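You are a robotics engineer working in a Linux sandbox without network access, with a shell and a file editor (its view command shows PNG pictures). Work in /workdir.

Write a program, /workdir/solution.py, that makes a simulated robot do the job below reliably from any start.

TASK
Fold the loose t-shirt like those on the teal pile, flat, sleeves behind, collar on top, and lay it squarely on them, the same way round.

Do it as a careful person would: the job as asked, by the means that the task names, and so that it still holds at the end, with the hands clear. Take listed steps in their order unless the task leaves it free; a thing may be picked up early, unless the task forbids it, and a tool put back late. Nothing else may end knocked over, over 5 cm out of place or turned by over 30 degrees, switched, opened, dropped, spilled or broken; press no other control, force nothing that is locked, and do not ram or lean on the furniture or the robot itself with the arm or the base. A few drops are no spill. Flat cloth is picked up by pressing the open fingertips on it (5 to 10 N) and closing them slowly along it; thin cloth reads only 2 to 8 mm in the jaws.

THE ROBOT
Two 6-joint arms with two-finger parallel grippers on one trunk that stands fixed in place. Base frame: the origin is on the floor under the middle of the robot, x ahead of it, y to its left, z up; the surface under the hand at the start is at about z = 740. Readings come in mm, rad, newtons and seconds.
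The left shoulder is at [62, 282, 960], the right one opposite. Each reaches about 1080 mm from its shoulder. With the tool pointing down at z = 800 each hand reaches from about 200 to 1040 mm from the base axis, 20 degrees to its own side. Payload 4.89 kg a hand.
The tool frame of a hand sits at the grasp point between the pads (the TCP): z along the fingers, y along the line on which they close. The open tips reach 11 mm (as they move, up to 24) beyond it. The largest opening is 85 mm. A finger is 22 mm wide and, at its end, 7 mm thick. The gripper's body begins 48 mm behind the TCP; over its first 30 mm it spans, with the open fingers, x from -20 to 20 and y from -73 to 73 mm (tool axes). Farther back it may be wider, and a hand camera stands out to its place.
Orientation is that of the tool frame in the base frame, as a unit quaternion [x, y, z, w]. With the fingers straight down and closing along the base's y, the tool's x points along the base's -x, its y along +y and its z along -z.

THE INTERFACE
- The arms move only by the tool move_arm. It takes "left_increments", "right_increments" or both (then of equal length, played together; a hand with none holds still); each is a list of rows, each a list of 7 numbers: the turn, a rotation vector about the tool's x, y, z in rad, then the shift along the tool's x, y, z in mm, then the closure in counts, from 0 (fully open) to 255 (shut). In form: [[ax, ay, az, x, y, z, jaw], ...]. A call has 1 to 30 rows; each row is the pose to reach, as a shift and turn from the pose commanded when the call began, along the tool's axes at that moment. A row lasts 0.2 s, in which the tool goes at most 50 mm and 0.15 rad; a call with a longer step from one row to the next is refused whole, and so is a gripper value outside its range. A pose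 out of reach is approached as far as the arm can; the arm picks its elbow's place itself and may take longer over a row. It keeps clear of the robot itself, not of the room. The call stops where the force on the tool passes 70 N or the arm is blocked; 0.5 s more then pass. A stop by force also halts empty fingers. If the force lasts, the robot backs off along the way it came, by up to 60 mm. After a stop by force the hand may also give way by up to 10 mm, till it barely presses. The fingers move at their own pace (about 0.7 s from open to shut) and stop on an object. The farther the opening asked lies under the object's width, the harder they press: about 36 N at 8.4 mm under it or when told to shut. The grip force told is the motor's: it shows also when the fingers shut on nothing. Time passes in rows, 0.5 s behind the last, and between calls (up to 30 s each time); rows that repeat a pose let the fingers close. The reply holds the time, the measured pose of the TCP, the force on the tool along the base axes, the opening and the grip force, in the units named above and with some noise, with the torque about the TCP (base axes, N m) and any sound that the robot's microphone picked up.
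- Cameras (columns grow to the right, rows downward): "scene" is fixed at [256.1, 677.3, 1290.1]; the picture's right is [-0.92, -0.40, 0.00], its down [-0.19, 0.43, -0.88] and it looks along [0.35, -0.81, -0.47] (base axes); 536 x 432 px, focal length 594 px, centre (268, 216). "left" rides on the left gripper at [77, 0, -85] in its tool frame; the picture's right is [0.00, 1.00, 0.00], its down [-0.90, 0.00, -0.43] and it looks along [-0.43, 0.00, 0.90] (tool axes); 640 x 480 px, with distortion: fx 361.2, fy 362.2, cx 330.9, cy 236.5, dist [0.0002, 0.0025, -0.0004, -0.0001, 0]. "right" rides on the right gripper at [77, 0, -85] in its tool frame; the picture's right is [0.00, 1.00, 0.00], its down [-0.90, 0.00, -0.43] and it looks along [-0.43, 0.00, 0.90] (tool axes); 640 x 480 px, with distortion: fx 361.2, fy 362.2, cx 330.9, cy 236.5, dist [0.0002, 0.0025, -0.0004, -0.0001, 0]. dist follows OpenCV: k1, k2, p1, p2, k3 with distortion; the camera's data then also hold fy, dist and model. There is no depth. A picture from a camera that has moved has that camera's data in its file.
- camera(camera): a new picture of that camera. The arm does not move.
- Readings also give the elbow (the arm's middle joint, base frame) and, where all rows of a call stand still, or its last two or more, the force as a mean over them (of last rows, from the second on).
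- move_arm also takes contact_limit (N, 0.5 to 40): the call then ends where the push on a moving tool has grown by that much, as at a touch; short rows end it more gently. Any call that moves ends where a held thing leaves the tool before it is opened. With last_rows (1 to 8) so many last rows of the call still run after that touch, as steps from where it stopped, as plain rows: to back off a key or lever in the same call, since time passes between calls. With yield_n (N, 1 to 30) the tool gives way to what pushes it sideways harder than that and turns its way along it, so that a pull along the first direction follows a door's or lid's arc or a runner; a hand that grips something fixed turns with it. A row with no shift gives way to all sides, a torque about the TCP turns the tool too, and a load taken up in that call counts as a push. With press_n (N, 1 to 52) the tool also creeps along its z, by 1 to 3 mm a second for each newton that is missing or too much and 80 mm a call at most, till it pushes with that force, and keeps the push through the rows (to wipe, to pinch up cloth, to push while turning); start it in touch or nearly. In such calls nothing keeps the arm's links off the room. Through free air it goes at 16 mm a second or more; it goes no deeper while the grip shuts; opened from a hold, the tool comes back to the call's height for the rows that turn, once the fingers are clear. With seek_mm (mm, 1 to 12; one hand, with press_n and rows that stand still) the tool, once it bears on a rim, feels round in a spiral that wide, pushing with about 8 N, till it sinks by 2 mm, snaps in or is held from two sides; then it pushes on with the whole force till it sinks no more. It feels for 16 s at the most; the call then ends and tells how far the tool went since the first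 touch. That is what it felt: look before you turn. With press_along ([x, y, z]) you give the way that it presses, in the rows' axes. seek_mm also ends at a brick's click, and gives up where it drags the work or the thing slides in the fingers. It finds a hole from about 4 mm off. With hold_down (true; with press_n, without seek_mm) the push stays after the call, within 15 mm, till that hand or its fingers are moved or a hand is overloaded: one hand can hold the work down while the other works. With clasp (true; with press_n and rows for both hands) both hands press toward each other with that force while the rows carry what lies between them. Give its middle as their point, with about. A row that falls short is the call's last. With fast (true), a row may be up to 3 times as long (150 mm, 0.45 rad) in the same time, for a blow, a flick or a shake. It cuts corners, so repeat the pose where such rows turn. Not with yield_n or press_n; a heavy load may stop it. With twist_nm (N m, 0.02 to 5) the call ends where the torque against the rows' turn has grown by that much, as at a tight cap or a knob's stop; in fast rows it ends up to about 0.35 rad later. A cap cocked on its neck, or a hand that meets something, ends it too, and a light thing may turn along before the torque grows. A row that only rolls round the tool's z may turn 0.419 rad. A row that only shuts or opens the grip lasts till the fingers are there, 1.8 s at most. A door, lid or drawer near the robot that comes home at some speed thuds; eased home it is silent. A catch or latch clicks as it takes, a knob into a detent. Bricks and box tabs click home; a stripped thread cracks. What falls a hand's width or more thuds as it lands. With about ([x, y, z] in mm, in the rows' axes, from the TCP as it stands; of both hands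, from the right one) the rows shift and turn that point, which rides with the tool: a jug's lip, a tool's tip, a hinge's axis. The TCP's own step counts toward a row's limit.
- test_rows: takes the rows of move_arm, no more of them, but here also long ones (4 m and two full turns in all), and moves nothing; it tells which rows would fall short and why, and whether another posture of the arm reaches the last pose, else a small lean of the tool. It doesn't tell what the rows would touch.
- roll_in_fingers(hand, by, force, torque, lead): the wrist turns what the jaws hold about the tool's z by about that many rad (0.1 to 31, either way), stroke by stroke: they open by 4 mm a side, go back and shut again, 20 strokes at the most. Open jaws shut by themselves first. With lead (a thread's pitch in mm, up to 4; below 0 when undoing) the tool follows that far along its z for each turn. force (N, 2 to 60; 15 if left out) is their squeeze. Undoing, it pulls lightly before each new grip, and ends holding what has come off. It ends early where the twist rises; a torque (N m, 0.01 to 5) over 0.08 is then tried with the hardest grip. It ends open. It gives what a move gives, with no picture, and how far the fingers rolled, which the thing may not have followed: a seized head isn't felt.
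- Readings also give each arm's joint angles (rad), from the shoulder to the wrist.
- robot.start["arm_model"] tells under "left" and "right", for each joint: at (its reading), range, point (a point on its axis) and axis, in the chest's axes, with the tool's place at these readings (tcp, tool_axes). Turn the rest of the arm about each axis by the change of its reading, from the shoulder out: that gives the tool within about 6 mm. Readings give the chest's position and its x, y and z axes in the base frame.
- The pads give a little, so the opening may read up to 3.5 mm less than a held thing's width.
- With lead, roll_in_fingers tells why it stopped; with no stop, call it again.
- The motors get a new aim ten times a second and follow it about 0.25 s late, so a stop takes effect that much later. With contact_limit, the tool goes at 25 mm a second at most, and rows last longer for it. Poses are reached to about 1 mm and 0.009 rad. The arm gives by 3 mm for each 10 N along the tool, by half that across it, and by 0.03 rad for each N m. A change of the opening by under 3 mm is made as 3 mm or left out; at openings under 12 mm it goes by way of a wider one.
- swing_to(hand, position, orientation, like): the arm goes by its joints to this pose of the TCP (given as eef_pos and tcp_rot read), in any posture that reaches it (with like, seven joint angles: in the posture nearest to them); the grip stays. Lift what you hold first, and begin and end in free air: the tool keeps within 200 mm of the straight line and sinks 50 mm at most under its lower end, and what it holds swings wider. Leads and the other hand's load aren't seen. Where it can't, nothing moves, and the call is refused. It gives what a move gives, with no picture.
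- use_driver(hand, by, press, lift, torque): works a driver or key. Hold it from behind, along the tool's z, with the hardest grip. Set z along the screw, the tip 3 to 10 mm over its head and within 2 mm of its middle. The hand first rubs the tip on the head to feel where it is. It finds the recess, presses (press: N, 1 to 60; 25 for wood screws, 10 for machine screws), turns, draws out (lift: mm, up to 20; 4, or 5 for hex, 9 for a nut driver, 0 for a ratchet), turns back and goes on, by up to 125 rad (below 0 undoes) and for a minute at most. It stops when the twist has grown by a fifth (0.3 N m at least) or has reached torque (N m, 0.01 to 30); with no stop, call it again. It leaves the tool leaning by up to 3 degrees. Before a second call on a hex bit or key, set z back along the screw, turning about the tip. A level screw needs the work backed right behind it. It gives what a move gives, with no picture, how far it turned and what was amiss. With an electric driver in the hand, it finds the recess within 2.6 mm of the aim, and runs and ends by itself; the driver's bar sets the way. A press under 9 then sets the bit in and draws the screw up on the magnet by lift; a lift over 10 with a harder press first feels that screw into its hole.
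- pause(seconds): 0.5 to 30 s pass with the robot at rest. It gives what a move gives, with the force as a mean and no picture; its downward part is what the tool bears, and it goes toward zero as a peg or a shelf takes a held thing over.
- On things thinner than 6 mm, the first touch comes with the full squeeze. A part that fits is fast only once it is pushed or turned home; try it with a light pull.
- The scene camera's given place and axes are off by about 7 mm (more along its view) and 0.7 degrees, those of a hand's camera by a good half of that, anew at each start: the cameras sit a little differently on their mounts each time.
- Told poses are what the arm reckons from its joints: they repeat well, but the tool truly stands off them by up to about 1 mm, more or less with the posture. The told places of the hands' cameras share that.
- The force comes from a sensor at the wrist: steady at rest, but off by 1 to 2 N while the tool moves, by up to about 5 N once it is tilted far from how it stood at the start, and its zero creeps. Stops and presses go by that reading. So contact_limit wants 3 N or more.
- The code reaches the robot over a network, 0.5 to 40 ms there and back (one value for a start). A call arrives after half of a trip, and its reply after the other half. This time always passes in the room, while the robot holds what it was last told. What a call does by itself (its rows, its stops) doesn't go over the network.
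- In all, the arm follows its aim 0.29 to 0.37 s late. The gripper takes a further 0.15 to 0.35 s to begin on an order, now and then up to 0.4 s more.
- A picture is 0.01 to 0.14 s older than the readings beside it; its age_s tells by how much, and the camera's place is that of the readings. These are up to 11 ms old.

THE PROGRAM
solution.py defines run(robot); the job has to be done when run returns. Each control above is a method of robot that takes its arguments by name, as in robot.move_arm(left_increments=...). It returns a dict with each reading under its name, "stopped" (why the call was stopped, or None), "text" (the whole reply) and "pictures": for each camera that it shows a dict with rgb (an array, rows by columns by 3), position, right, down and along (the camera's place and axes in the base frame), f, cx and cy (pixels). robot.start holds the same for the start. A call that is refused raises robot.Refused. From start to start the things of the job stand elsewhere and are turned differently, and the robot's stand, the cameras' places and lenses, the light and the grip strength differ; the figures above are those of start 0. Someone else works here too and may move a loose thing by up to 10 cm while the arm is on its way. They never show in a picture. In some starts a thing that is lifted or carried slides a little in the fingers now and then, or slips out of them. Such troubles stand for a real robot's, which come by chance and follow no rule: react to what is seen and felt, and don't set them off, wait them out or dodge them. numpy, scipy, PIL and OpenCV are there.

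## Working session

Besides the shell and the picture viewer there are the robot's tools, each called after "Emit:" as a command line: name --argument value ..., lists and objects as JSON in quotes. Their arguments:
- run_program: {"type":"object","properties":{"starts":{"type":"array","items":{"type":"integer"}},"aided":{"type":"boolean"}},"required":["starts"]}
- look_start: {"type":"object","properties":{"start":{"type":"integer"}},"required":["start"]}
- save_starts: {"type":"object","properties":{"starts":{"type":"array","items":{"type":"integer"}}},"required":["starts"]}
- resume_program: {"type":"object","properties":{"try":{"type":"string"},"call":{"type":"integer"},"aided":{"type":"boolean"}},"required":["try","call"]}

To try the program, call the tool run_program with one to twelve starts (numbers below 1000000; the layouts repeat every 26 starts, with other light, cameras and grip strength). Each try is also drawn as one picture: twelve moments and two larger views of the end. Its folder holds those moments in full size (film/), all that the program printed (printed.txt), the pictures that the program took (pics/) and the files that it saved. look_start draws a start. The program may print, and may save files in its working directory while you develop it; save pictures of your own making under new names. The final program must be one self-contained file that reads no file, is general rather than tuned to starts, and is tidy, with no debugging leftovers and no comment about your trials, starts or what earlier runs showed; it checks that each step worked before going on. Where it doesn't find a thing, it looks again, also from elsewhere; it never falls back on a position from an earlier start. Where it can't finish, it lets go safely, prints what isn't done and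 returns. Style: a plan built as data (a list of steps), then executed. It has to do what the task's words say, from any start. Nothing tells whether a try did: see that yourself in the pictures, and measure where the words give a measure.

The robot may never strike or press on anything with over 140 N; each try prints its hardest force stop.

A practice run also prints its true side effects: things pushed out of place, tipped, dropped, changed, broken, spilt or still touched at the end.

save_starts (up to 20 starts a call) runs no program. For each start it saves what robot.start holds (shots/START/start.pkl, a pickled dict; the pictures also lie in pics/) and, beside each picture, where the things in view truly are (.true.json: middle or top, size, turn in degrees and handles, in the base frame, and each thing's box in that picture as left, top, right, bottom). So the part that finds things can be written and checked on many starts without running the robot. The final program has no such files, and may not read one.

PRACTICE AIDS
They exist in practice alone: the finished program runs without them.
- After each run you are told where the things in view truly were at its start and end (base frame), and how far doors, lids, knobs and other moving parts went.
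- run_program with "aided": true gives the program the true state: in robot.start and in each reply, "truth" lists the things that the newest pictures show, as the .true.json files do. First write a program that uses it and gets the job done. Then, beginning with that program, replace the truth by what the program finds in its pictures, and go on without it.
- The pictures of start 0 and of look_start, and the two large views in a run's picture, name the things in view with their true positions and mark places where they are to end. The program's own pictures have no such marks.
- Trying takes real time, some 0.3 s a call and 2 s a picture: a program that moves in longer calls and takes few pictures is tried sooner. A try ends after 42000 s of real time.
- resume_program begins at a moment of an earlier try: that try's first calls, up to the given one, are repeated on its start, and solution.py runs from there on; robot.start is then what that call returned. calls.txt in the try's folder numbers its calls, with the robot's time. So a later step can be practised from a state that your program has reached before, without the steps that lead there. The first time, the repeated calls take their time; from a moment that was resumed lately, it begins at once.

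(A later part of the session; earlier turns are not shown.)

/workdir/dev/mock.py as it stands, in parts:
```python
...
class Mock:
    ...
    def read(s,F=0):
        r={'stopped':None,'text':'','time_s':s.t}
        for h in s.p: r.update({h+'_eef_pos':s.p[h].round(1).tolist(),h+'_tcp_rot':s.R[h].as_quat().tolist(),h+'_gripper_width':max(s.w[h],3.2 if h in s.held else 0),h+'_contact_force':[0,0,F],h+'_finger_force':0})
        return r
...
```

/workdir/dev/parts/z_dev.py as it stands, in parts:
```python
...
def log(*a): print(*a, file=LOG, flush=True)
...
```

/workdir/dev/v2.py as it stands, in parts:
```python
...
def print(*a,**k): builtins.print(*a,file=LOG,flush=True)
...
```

View /workdir/dev/t1.png

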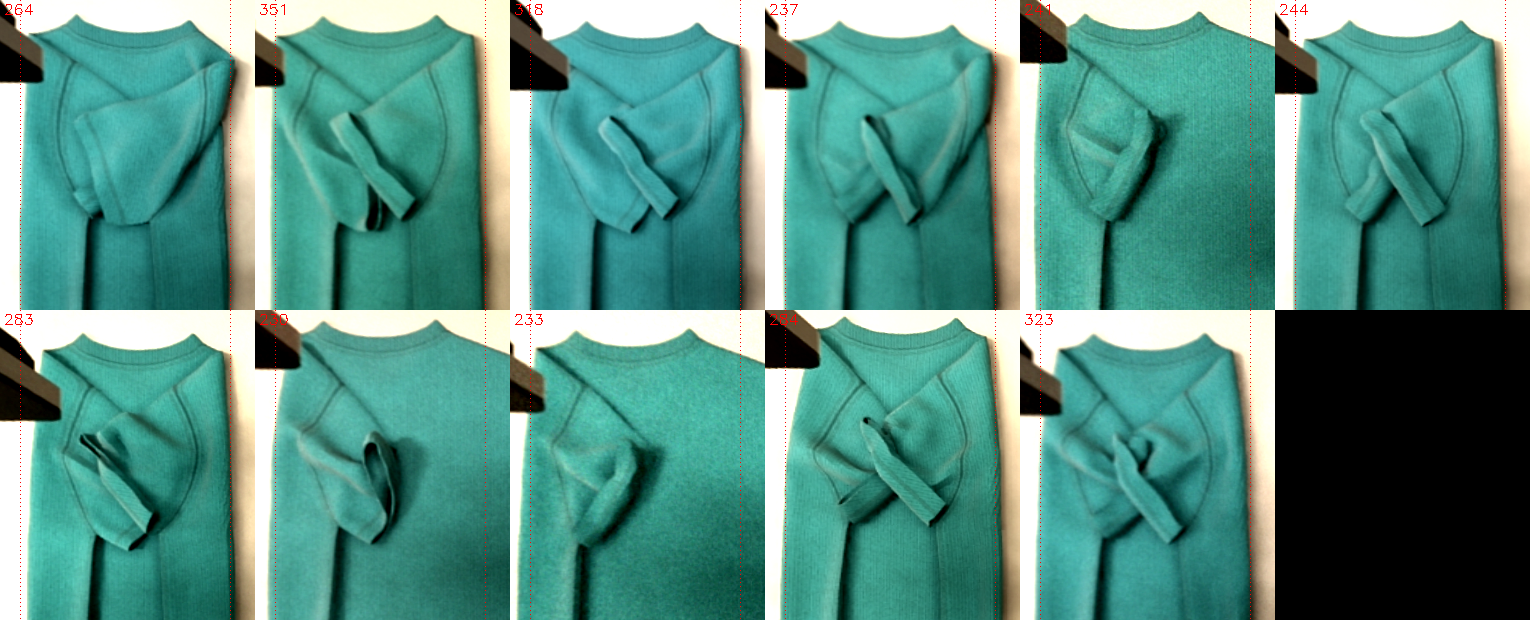

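View /workdir/dev/t.png

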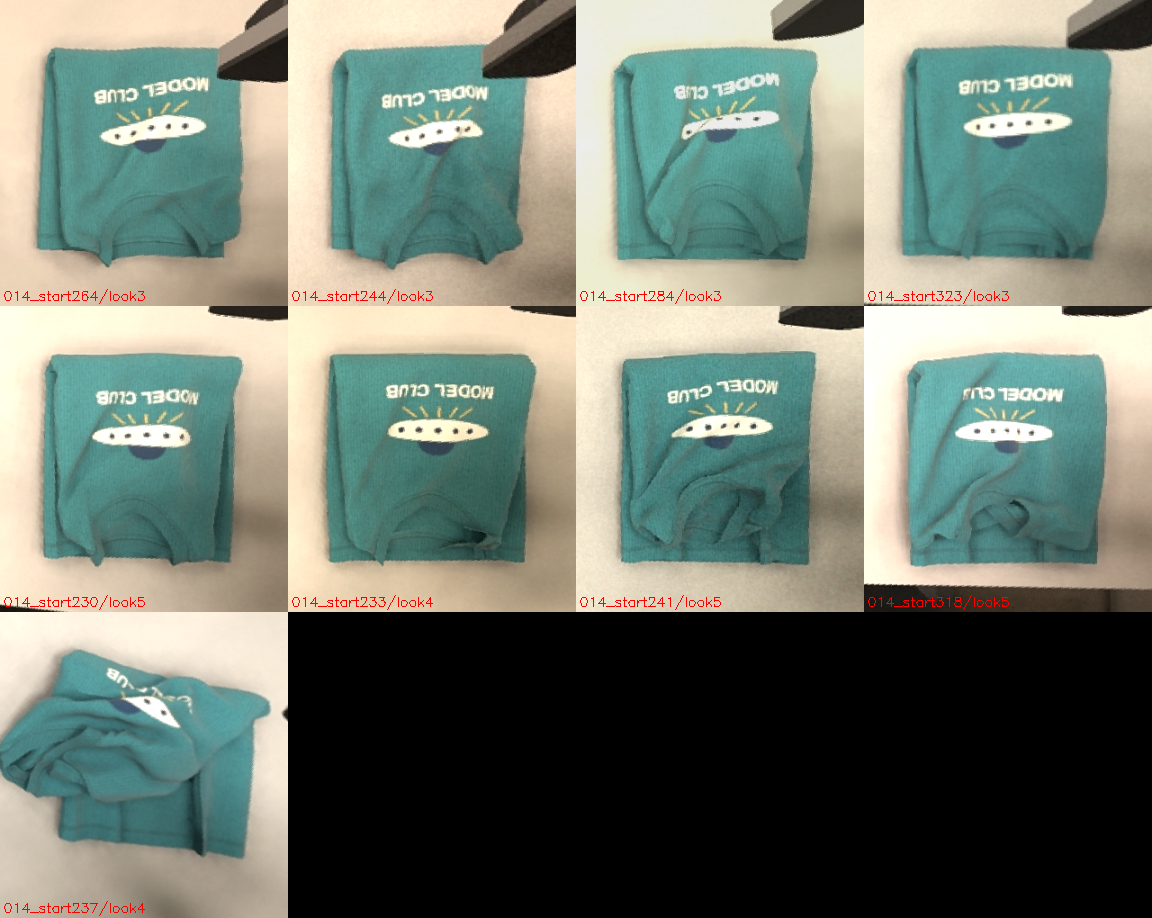

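```bash
cd /workdir; grep -B1 -A1 'NOT ARRIVED' runs/014_start{244,264,284,241,230}/log.txt | cut -c1-420 | sed 's/runs.014_//'; grep pile runs/014_start*/log.txt | grep mismatch | awk '{printf "%s/%s/%s ", $3,$5,$6} END {print ""}'; grep -h 'press 6' runs/014_start*/log.txt | grep -oE 'w[0-9.]+' | tr '\n' ' ' | cut -c1-50; for s in 233 241 318 237; do sed -n '/^fold the collar/,/^turn/p' runs/014_start$s/log.txt | grep -E 'press|move' | cut -c1-130; echo; done; cat dev/parts/z_probe.py
```

```text
start244/log.txt-check that it lies squarely t=121.6  
start244/log.txt:   move 16 NOT ARRIVED time_s: 122.7 left_eef_pos: [301.8, -437.0, 923.2] left_tcp_rot: [0.702, 0.7, -0.129, -0.026] left_contact_force: [0.5, -0.1, -0.4] left_moment: [0.01, 0.04, 0.0] left_gripper_width: 84.8 left_finger_ t=122.7 L[ 302. -437.  923.] Fz-0.4 w84.8 g0.1 
start244/log.txt-   TRUE own [[111, 23, 52], [100, -66, 56], [-2, -63, 50], [-21, 75, 51]] neck [97, 11, 53] top 77.0 box [[-119, -104], [96, -122], [117, 83], [-122, 99]] open 0.28
--
start264/log.txt-   move 14  t=115.0 L[ 287. -332.  825.] Fz0.9 w6.0 g26.0 R[ 304. -483.  824.] Fz0.4 w2.0 g32.7 
start264/log.txt:   move 4 NOT ARRIVED time_s: 117.5 left_eef_pos: [268.4, -334.3, 885.7] left_tcp_rot: [0.618, 0.736, -0.252, -0.115] left_contact_force: [26.3, -2.9, -15.7] left_moment: [0.06, 1.07, -0.26] left_gripper_width: 80.5 left_f t=117.5 L[ 268. -334.  886.] Fz-15.7 w80.5 g0.1 R[ 276. -487.  906.] Fz0.2 w85.2 g0.1 
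start264/log.txt-   real 745
start264/log.txt-check that it lies squarely t=117.5  
start264/log.txt:   move 12 NOT ARRIVED time_s: 120.5 left_eef_pos: [489.7, 148.9, 1027.8] left_tcp_rot: [0.708, 0.706, 0.002, 0.007] left_contact_force: [-0.3, 0.0, 0.3] left_moment: [0.0, -0.04, -0.01] left_gripper_width: 85.2 left_finger t=120.5 L[ 490.  149. 1028.] Fz0.3 w85.2 g0.0 
start264/log.txt-   # STOP the shirt does not lie squarely on the pile
--
start284/log.txt-   move 14  t=117.9 L[ 352. -394.  824.] Fz0.8 w5.3 g25.7 R[ 325. -548.  826.] Fz1.1 w3.6 g25.6 
start284/log.txt:   move 4 NOT ARRIVED time_s: 120.2 left_eef_pos: [328.4, -389.3, 873.4] left_tcp_rot: [0.754, 0.629, -0.145, 0.124] left_contact_force: [0.0, 0.3, 0.5] left_moment: [-0.03, 0.0, -0.03] left_gripper_width: 69.1 left_finger t=120.2 L[ 328. -389.  873.] Fz0.5 w69.1 g0.0 R[ 298. -544.  892.] Fz-0.4 w68.4 g0.0 
start284/log.txt-   real 1026
--
start241/log.txt-   move 21  t=126.8 L[450. 230. 783.] Fz1.0 w3.1 g39.8 R[598. 262. 782.] Fz-0.3 w5.9 g31.8 
start241/log.txt:   move 4 NOT ARRIVED time_s: 130.2 left_eef_pos: [444.7, 255.9, 849.2] left_tcp_rot: [-0.103, 0.991, 0.009, 0.089] left_contact_force: [0.2, -0.4, -0.6] left_moment: [0.06, 0.01, 0.02] left_gripper_width: 69.2 left_finger t=130.2 L[445. 256. 849.] Fz-0.6 w69.2 g0.0 R[593. 285. 836.] Fz-1.2 w68.9 g0.0 
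start241/log.txt-   TRUE own [[-118, -45, 21], [-113, 42, 17], [26, 17, 5], [86, 11, 5]] neck [-93, 21, 6] top 45.0 box [[117, 99], [-118, 106], [-122, -104], [119, -99]] open 0.28
--
start230/log.txt-   press 6  t=57.6 L[763. 112. 767.] Fz7.1 w6.8 g5.1 R[774. -30. 768.] Fz7.1 w2.4 g4.2 
start230/log.txt:   move 4 NOT ARRIVED time_s: 58.9 left_eef_pos: [735.6, 111.2, 833.9] left_tcp_rot: [0.679, 0.733, 0.026, 0.025] left_contact_force: [0.2, -0.1, -0.8] left_moment: [0.0, 0.01, 0.0] left_gripper_width: 5.9 left_finger_forc t=58.9 L[736. 111. 834.] Fz-0.8 w5.9 g3.8 R[744. -33. 832.] Fz0.0 w0.0 g26.5 stopped in row 4 (right hand): the held thing left the tool; the commanded pose is now the mea
start230/log.txt-   move 4  t=60.4 L[763. 112. 774.] Fz2.3 w3.5 g33.7 R[774. -30. 774.] Fz0.4 w0.0 g27.3 
--
start230/log.txt-   press 6  t=72.8 L[747. 120. 768.] Fz6.2 w5.7 g3.8 R[768. -22. 767.] Fz6.4 w6.5 g4.3 
start230/log.txt:   move 4 NOT ARRIVED time_s: 74.2 left_eef_pos: [717.8, 118.6, 835.0] left_tcp_rot: [0.674, 0.737, 0.029, 0.026] left_contact_force: [0.4, 0.0, -1.2] left_moment: [-0.02, 0.08, -0.03] left_gripper_width: 3.5 left_finger_f t=74.2 L[718. 119. 835.] Fz-1.2 w3.5 g34.2 R[737. -25. 837.] Fz-0.5 w0.0 g19.4 stopped in row 4 (right hand): the held thing left the tool; the commanded pose is now the m
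start230/log.txt-   move 5  t=75.8 L[746. 121. 774.] Fz0.5 w3.5 g33.9 R[768. -22. 774.] Fz0.6 w0.0 g19.5 
0.00/0.00/0.00 0.00/0.00/0.00 0.01/0.06/0.17 0.11/0.07/0.11 0.00/0.00/0.00 0.00/0.00/0.00 0.00/0.05/0.13 0.11/0.08/0.14 0.00/0.00/0.00 0.00/0.00/0.00 0.00/0.16/0.35 0.00/0.00/0.10 0.00/0.00/0.00 0.01/0.00/0.00 0.00/0.00/0.01 0.00/0.00/0.15 0.00/0.00/0.00 0.00/0.00/0.00 0.00/0.04/0.13 0.05/0.00/0.03 0.00/0.00/0.00 0.00/0.00/0.00 0.00/0.01/0.14 0.00/0.00/0.01 0.00/0.00/0.00 0.00/0.00/0.00 0.00/0.06/0.21 0.00/0.02/0.18 0.00/0.00/0.00 0.00/0.00/0.00 0.04/0.10/0.26 0.12/0.06/0.12 
w4.1 w3.5 w5.1 w3.5 w6.8 w2.4 w5.7 w6.5 w4.1 w2.4 
   press 3  t=55.2 L[700.  84. 767.] Fz5.5 w26.1 g1.1 R[719. -50. 767.] Fz6.2 w26.5 g0.9 
   press 6  t=57.1 L[690.  83. 767.] Fz8.0 w1.6 g38.8 R[708. -52. 767.] Fz8.3 w0.0 g31.1 
   move 3  t=58.4 L[732.  88. 775.] Fz0.1 w1.6 g39.1 R[751. -46. 775.] Fz0.0 w0.0 g31.2 
   move 4  t=59.8 L[690.  84. 773.] Fz0.0 w1.6 g38.8 R[708. -51. 772.] Fz-0.2 w0.0 g31.5 
   press 3  t=72.7 L[711. 107. 767.] Fz5.5 w28.5 g0.9 R[748. -24. 766.] Fz5.6 w28.1 g0.2 
   press 6  t=74.5 L[700. 106. 768.] Fz7.7 w4.7 g5.6 R[738. -26. 767.] Fz9.2 w2.0 g37.7 
   move 3  t=76.8 L[671. 104. 836.] Fz0.4 w4.7 g4.8 R[705. -31. 844.] Fz-0.2 w2.0 g37.4 
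   move 15  t=80.4 L[314.  61. 789.] Fz1.6 w4.3 g3.9 R[309. -76. 789.] Fz-1.2 w2.0 g37.7 

   press 3  t=54.2 L[815.  66. 767.] Fz7.3 w26.3 g0.6 R[816. -70. 767.] Fz8.5 w26.3 g1.1 
   press 6  t=56.0 L[804.  66. 768.] Fz7.6 w1.7 g40.0 R[806. -70. 767.] Fz6.7 w0.0 g14.4 
   move 3  t=57.2 L[772.  66. 843.] Fz-0.2 w1.7 g39.8 R[774. -70. 843.] Fz-0.8 w0.0 g13.8 
   move 4  t=58.8 L[804.  66. 774.] Fz0.3 w1.7 g40.0 R[806. -70. 774.] Fz0.3 w0.0 g14.1 
   press 3  t=70.7 L[807.  77. 767.] Fz8.1 w28.0 g1.4 R[816. -58. 767.] Fz9.2 w28.3 g1.0 
   press 6  t=72.6 L[796.  77. 768.] Fz7.9 w3.9 g4.6 R[804. -58. 768.] Fz6.6 w0.0 g30.8 
   move 3  t=74.4 L[763.  76. 840.] Fz-0.3 w2.8 g40.2 R[773. -60. 842.] Fz0.3 w0.0 g30.7 
   move 4  t=75.8 L[796.  77. 774.] Fz1.0 w2.8 g40.3 R[805. -58. 774.] Fz0.4 w0.0 g30.6 
   press 3  t=86.0 L[788.  96. 768.] Fz4.2 w30.5 g0.3 R[812. -40. 767.] Fz8.6 w30.0 g1.3 
   press 6  t=87.8 L[775.  94. 768.] Fz7.1 w3.9 g39.5 R[800. -39. 768.] Fz8.0 w2.5 g8.2 
   move 3  t=89.0 L[747.  94. 833.] Fz-0.7 w3.9 g39.9 R[769. -42. 840.] Fz-0.6 w2.0 g6.5 
   move 15  t=92.7 L[399.  77. 789.] Fz0.6 w3.9 g40.2 R[386. -59. 790.] Fz1.2 w2.0 g5.7 

   press 3  t=53.9 L[735.  99. 768.] Fz8.2 w23.9 g0.3 R[739. -45. 767.] Fz5.2 w23.6 g0.1 
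   press 6  t=55.8 L[725.  99. 766.] Fz5.9 w0.8 g0.8 R[730. -45. 766.] Fz7.8 w0.0 g0.0 
   move 4  t=57.2 L[691.  98. 846.] Fz0.4 w0.4 g0.1 R[694. -46. 846.] Fz-0.9 w0.0 g0.0 
   move 5  t=58.9 L[725.  99. 772.] Fz0.4 w0.4 g0.1 R[730. -44. 772.] Fz-0.4 w0.0 g0.1 
   press 3  t=69.2 L[722.  99. 768.] Fz7.3 w26.0 g0.3 R[727. -45. 767.] Fz7.2 w26.4 g0.3 
   press 6  t=71.1 L[713.  99. 767.] Fz6.3 w1.5 g34.7 R[717. -44. 766.] Fz6.5 w0.0 g28.5 
   move 4  t=72.6 L[678.  99. 843.] Fz-0.1 w1.1 g34.8 R[683. -46. 843.] Fz-0.1 w0.0 g28.1 
   move 5  t=74.2 L[713.  99. 773.] Fz0.3 w1.1 g34.7 R[716. -44. 772.] Fz0.6 w0.0 g27.8 
   press 3  t=84.7 L[714. 102. 768.] Fz6.2 w27.9 g0.9 R[721. -42. 767.] Fz8.3 w27.9 g0.9 
   press 6  t=86.5 L[704. 102. 767.] Fz8.1 w4.0 g5.4 R[711. -42. 767.] Fz6.1 w2.1 g13.1 
   move 4  t=88.7 L[671. 100. 839.] Fz-0.4 w2.1 g35.2 R[677. -44. 840.] Fz-0.1 w2.1 g12.7 
   move 15  t=92.4 L[296.  92. 789.] Fz-0.9 w2.1 g35.2 R[296. -53. 788.] Fz0.4 w2.1 g12.3 

   press 3  t=53.8 L[706.  19. 767.] Fz5.3 w26.1 g0.5 R[ 692. -116.  766.] Fz6.1 w26.1 g0.7 
   press 6  t=55.7 L[696.  20. 767.] Fz8.5 w1.2 g40.9 R[ 682. -114.  766.] Fz7.3 w2.3 g41.1 
   move 3  t=57.0 L[739.  16. 775.] Fz0.3 w1.2 g40.2 R[ 724. -121.  774.] Fz-0.4 w2.3 g41.0 
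   move 4  t=58.5 L[696.  21. 772.] Fz-0.2 w1.2 g41.3 R[ 682. -114.  773.] Fz0.3 w2.3 g40.8 
   press 3  t=69.3 L[721. -26. 767.] Fz2.2 w28.4 g0.1 R[ 442. -124.  767.] Fz2.6 w28.4 g0.2 
   press 3  t=70.6 L[722. -27. 766.] Fz8.2 w28.4 g0.9 R[ 442. -124.  766.] Fz7.6 w28.4 g0.8 
   press 6  t=72.5 L[710. -25. 766.] Fz7.9 w2.0 g40.7 R[ 432. -122.  766.] Fz7.5 w3.2 g40.8 
   move 3  t=73.7 L[680. -21. 839.] Fz-0.4 w2.0 g40.8 R[ 437. -124.  794.] Fz-0.3 w3.2 g41.0 
   move 15  t=77.4 L[312.  33. 789.] Fz0.2 w2.0 g40.7 R[ 550. -139.  788.] Fz-1.3 w3.2 g40.8 

PILES=[(0, [463.0, -438.0], 23.0), (1, [416.0, -367.0], -8.0), (2, [592.0, -379.0], -13.0), (3, [499.0, -508.0], -22.0), (4, [380.0, -396.0], 7.0), (5, [431.0, -449.0], 12.0), (6, [510.0, -477.0], 17.0), (7, [439.0, -443.0], -16.0), (8, [507.0, -329.0], -4.0), (9, [579.0, -391.0], 5.0), (10, [404.0, -559.0], -2.0), (11, [568.0, -345.0], 3.0), (12, [534.0, -489.0], 30.0), (13, [365.0, -282.0], -8.0), (14, [476.0, -411.0], 12.0), (15, [470.0, -423.0], -12.0), (16, [474.0, -428.0], 19.0), (17, [531.0, -425.0], 1.0), (18, [523.0, -460.0], -20.0), (19, [436.0, -426.0], -2.0), (20, [480.0, -384.0], 15.0), (21, [478.0, -435.0], -16.0), (22, [431.0, -419.0], 26.0), (23, [513.0, -363.0], -23.0), (24, [438.0, -489.0], -10.0), (25, [403.0, -457.0], 0.0)]

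def run(robot):
    arms = Arms(robot); out = open('log.txt', 'w')
    arms.travel({h: Pose(np.array([560., 110 * s - 100, 1000]), downward(-90 * s), 0) for h, s in SIDE.items()})
    def pose(P, hand, u, h, lean, tilt):
        at = Frame(P.base((u, 0)), P.yaw + 180); side = -SIDE[hand]
        turn = Rotation.from_rotvec(np.radians(lean) * at.direction((0, 1))) * downward(at.yaw - 90 * side, at.direction((-side * tilt, 0)))
        return tips_at(at(0, side * 72, h), turn, 30)
    def test(P, rows):
        t = robot.test_rows(**arms._rows({h: [pose(P, h, u, z, *o[i]) for u, z, o in rows] for i, h in enumerate(SIDE)}))['text']
        if 'short' not in t: return '.'
        return ('l' if t.startswith('left') else 'r') + ('A' if 'other arm' in t else 'B' if 'body' in t else 'S' if 'itself' in t else 'J' if 'joint' in t else 'x')
    NEAR = [((l, tl), (r, tr)) for l, r in ((0, 0), (-15, -15), (-30, -30), (0, -20), (15, -15), (15, -30), (15, 15)) for tl, tr in ((10, 10), (22, 10), (34, 10), (22, 22), (25, -5))]
    print(NEAR, file=out)
    for n, c, yaw in PILES:
        P = Frame(c, yaw)
        if c[0] < 445 or n in (12, 3, 6):
            first = (0, 200, ((25, 30), (25, 10)))
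            r = [test(P, [first, (-100, 60, o), (-128, 100, o)]) for o in NEAR]
            print(n, c, yaw, ' | '.join(' '.join('%-2s' % x for x in r[i:i + 5]) for i in range(0, len(r), 5)), file=out, flush=True)
    FAR = [((l, tl), (l, 10)) for l in (0, 15, 30, 45, 60) for tl in (10, 22, 34, 45)]
    for n, c, yaw in PILES:
        P = Frame(c, yaw)
        if n in (2, 3, 4, 6, 7, 10, 12, 18, 21, 24):
            r = [test(P, [(0, 200, ((25, 30), (25, 10))), (130, 291, o)]) for o in FAR]
            print(n, c, yaw, ' | '.join(' '.join('%-2s' % x for x in r[i:i + 4]) for i in range(0, len(r), 4)), file=out, flush=True)
```

```bash
cd /workdir; python3 - <<'EOF'
import re,glob
for d in sorted(glob.glob('runs/01[24]_start*')):
    L=open(d+'/log.txt').read()
    if 'turn the' not in L: continue
    L=L[L.index('turn the'):].split('\n'); out=[]
    for i,l in enumerate(L):
        if 'press 6' in l:
            f=lambda l:re.findall(r'([LR])\[[^\]]*\] Fz\S+ w(\S+) g(\S+)',l)
            a,b=f(l),f(L[i+1]); z=re.findall(r' (\d+)\.\] Fz(\S+)',L[i-1])
            out.append(' '.join(f"{x[0]}{x[1]}/{float(x[2]):.0f}>{y[1]}(z{int(k[0])-740},F{float(k[1]):.0f})" for x,y,k in zip(a,b,z)))
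    print(d[5:],' | '.join(out))
EOF
```

```text
012_start108 L8.8/19>7.6(z32,F5) R9.2/22>7.1(z31,F5)
012_start109 L7.0/29>6.7(z31,F6) R8.1/18>7.8(z32,F5) | L8.1/31>7.0(z32,F6) R5.9/25>5.9(z32,F4)
012_start110 L7.2/21>6.9(z32,F7) R6.9/10>6.0(z33,F6) | L7.2/8>3.6(z33,F7) R6.0/21>5.1(z32,F6)
012_start112 L7.0/20>6.7(z31,F6) R7.7/16>7.0(z31,F6) | L7.7/27>7.7(z31,F6) R7.7/21>7.0(z31,F6)
012_start113 L7.6/25>7.6(z30,F6) R6.8/19>6.4(z32,F5) | L8.0/26>7.2(z32,F4) R8.4/23>7.6(z31,F4)
012_start114 L6.5/22>5.9(z32,F4) R6.5/25>5.9(z34,F4) | L7.6/28>7.6(z32,F5) R6.5/13>5.9(z31,F7)
012_start115 L6.8/7>3.7(z31,F6) R5.4/28>5.4(z32,F6) | L7.1/8>7.1(z31,F5) R8.2/10>7.1(z32,F4)
012_start116 L8.0/5>4.4(z32,F6) R7.6/16>6.8(z32,F5) | L6.4/26>6.4(z32,F6) R5.2/5>3.2(z32,F5)
012_start117 L6.8/10>6.8(z32,F5) R5.4/24>5.1(z31,F6) | L6.8/8>6.5(z32,F5) R7.5/8>6.8(z31,F6)
012_start118 L7.9/24>7.9(z30,F4) R6.5/17>6.5(z31,F6) | L7.6/21>7.6(z31,F5) R8.6/28>7.9(z30,F5)
012_start119 L7.2/22>7.2(z30,F5) R8.0/20>7.6(z32,F5) | L8.0/17>7.6(z31,F6) R8.0/28>7.6(z31,F6)
012_start159 L4.8/29>4.3(z33,F6) R4.3/29>4.1(z32,F6) | L7.7/10>6.7(z33,F5) R6.5/8>6.5(z32,F5)
014_start230 L8.4/12>7.3(z32,F5) R7.6/7>7.3(z32,F5) | L7.3/8>7.3(z32,F5) R8.1/12>6.8(z33,F6)
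014_start233 L7.0/35>7.0(z31,F6) R5.9/22>5.1(z32,F6) | L6.2/24>5.9(z32,F4) R8.2/19>8.2(z32,F5)
014_start241 L4.5/6>1.1(z32,F7) R8.7/9>8.1(z32,F5) | L5.9/4>3.1(z32,F7) R6.4/33>6.4(z32,F6) | L7.3/15>7.3(z32,F6) R5.9/7>3.6(z32,F4)
014_start244 L6.8/33>6.4(z31,F6) R4.4/41>4.4(z33,F5) | L6.0/21>5.2(z32,F6) R8.0/11>7.6(z32,F6)
014_start264 L1.5/33>1.5(z33,F6) R7.5/17>6.8(z33,F6) | L6.5/27>6.5(z32,F6) R2.0/32>2.0(z33,F6)
014_start284 L7.2/14>6.0(z31,F6) R5.5/18>5.3(z32,F6) | L6.5/16>6.5(z32,F5) R4.8/26>4.3(z32,F7)
014_start318 L6.8/11>5.1(z33,F5) R7.6/10>6.5(z31,F6) | L6.8/18>6.8(z32,F5) R8.0/5>4.4(z31,F7)
014_start323 L7.6/12>6.7(z32,F5) R7.6/10>6.7(z32,F5) | L3.6/26>2.7(z32,F6) R6.7/16>6.3(z32,F5)
```

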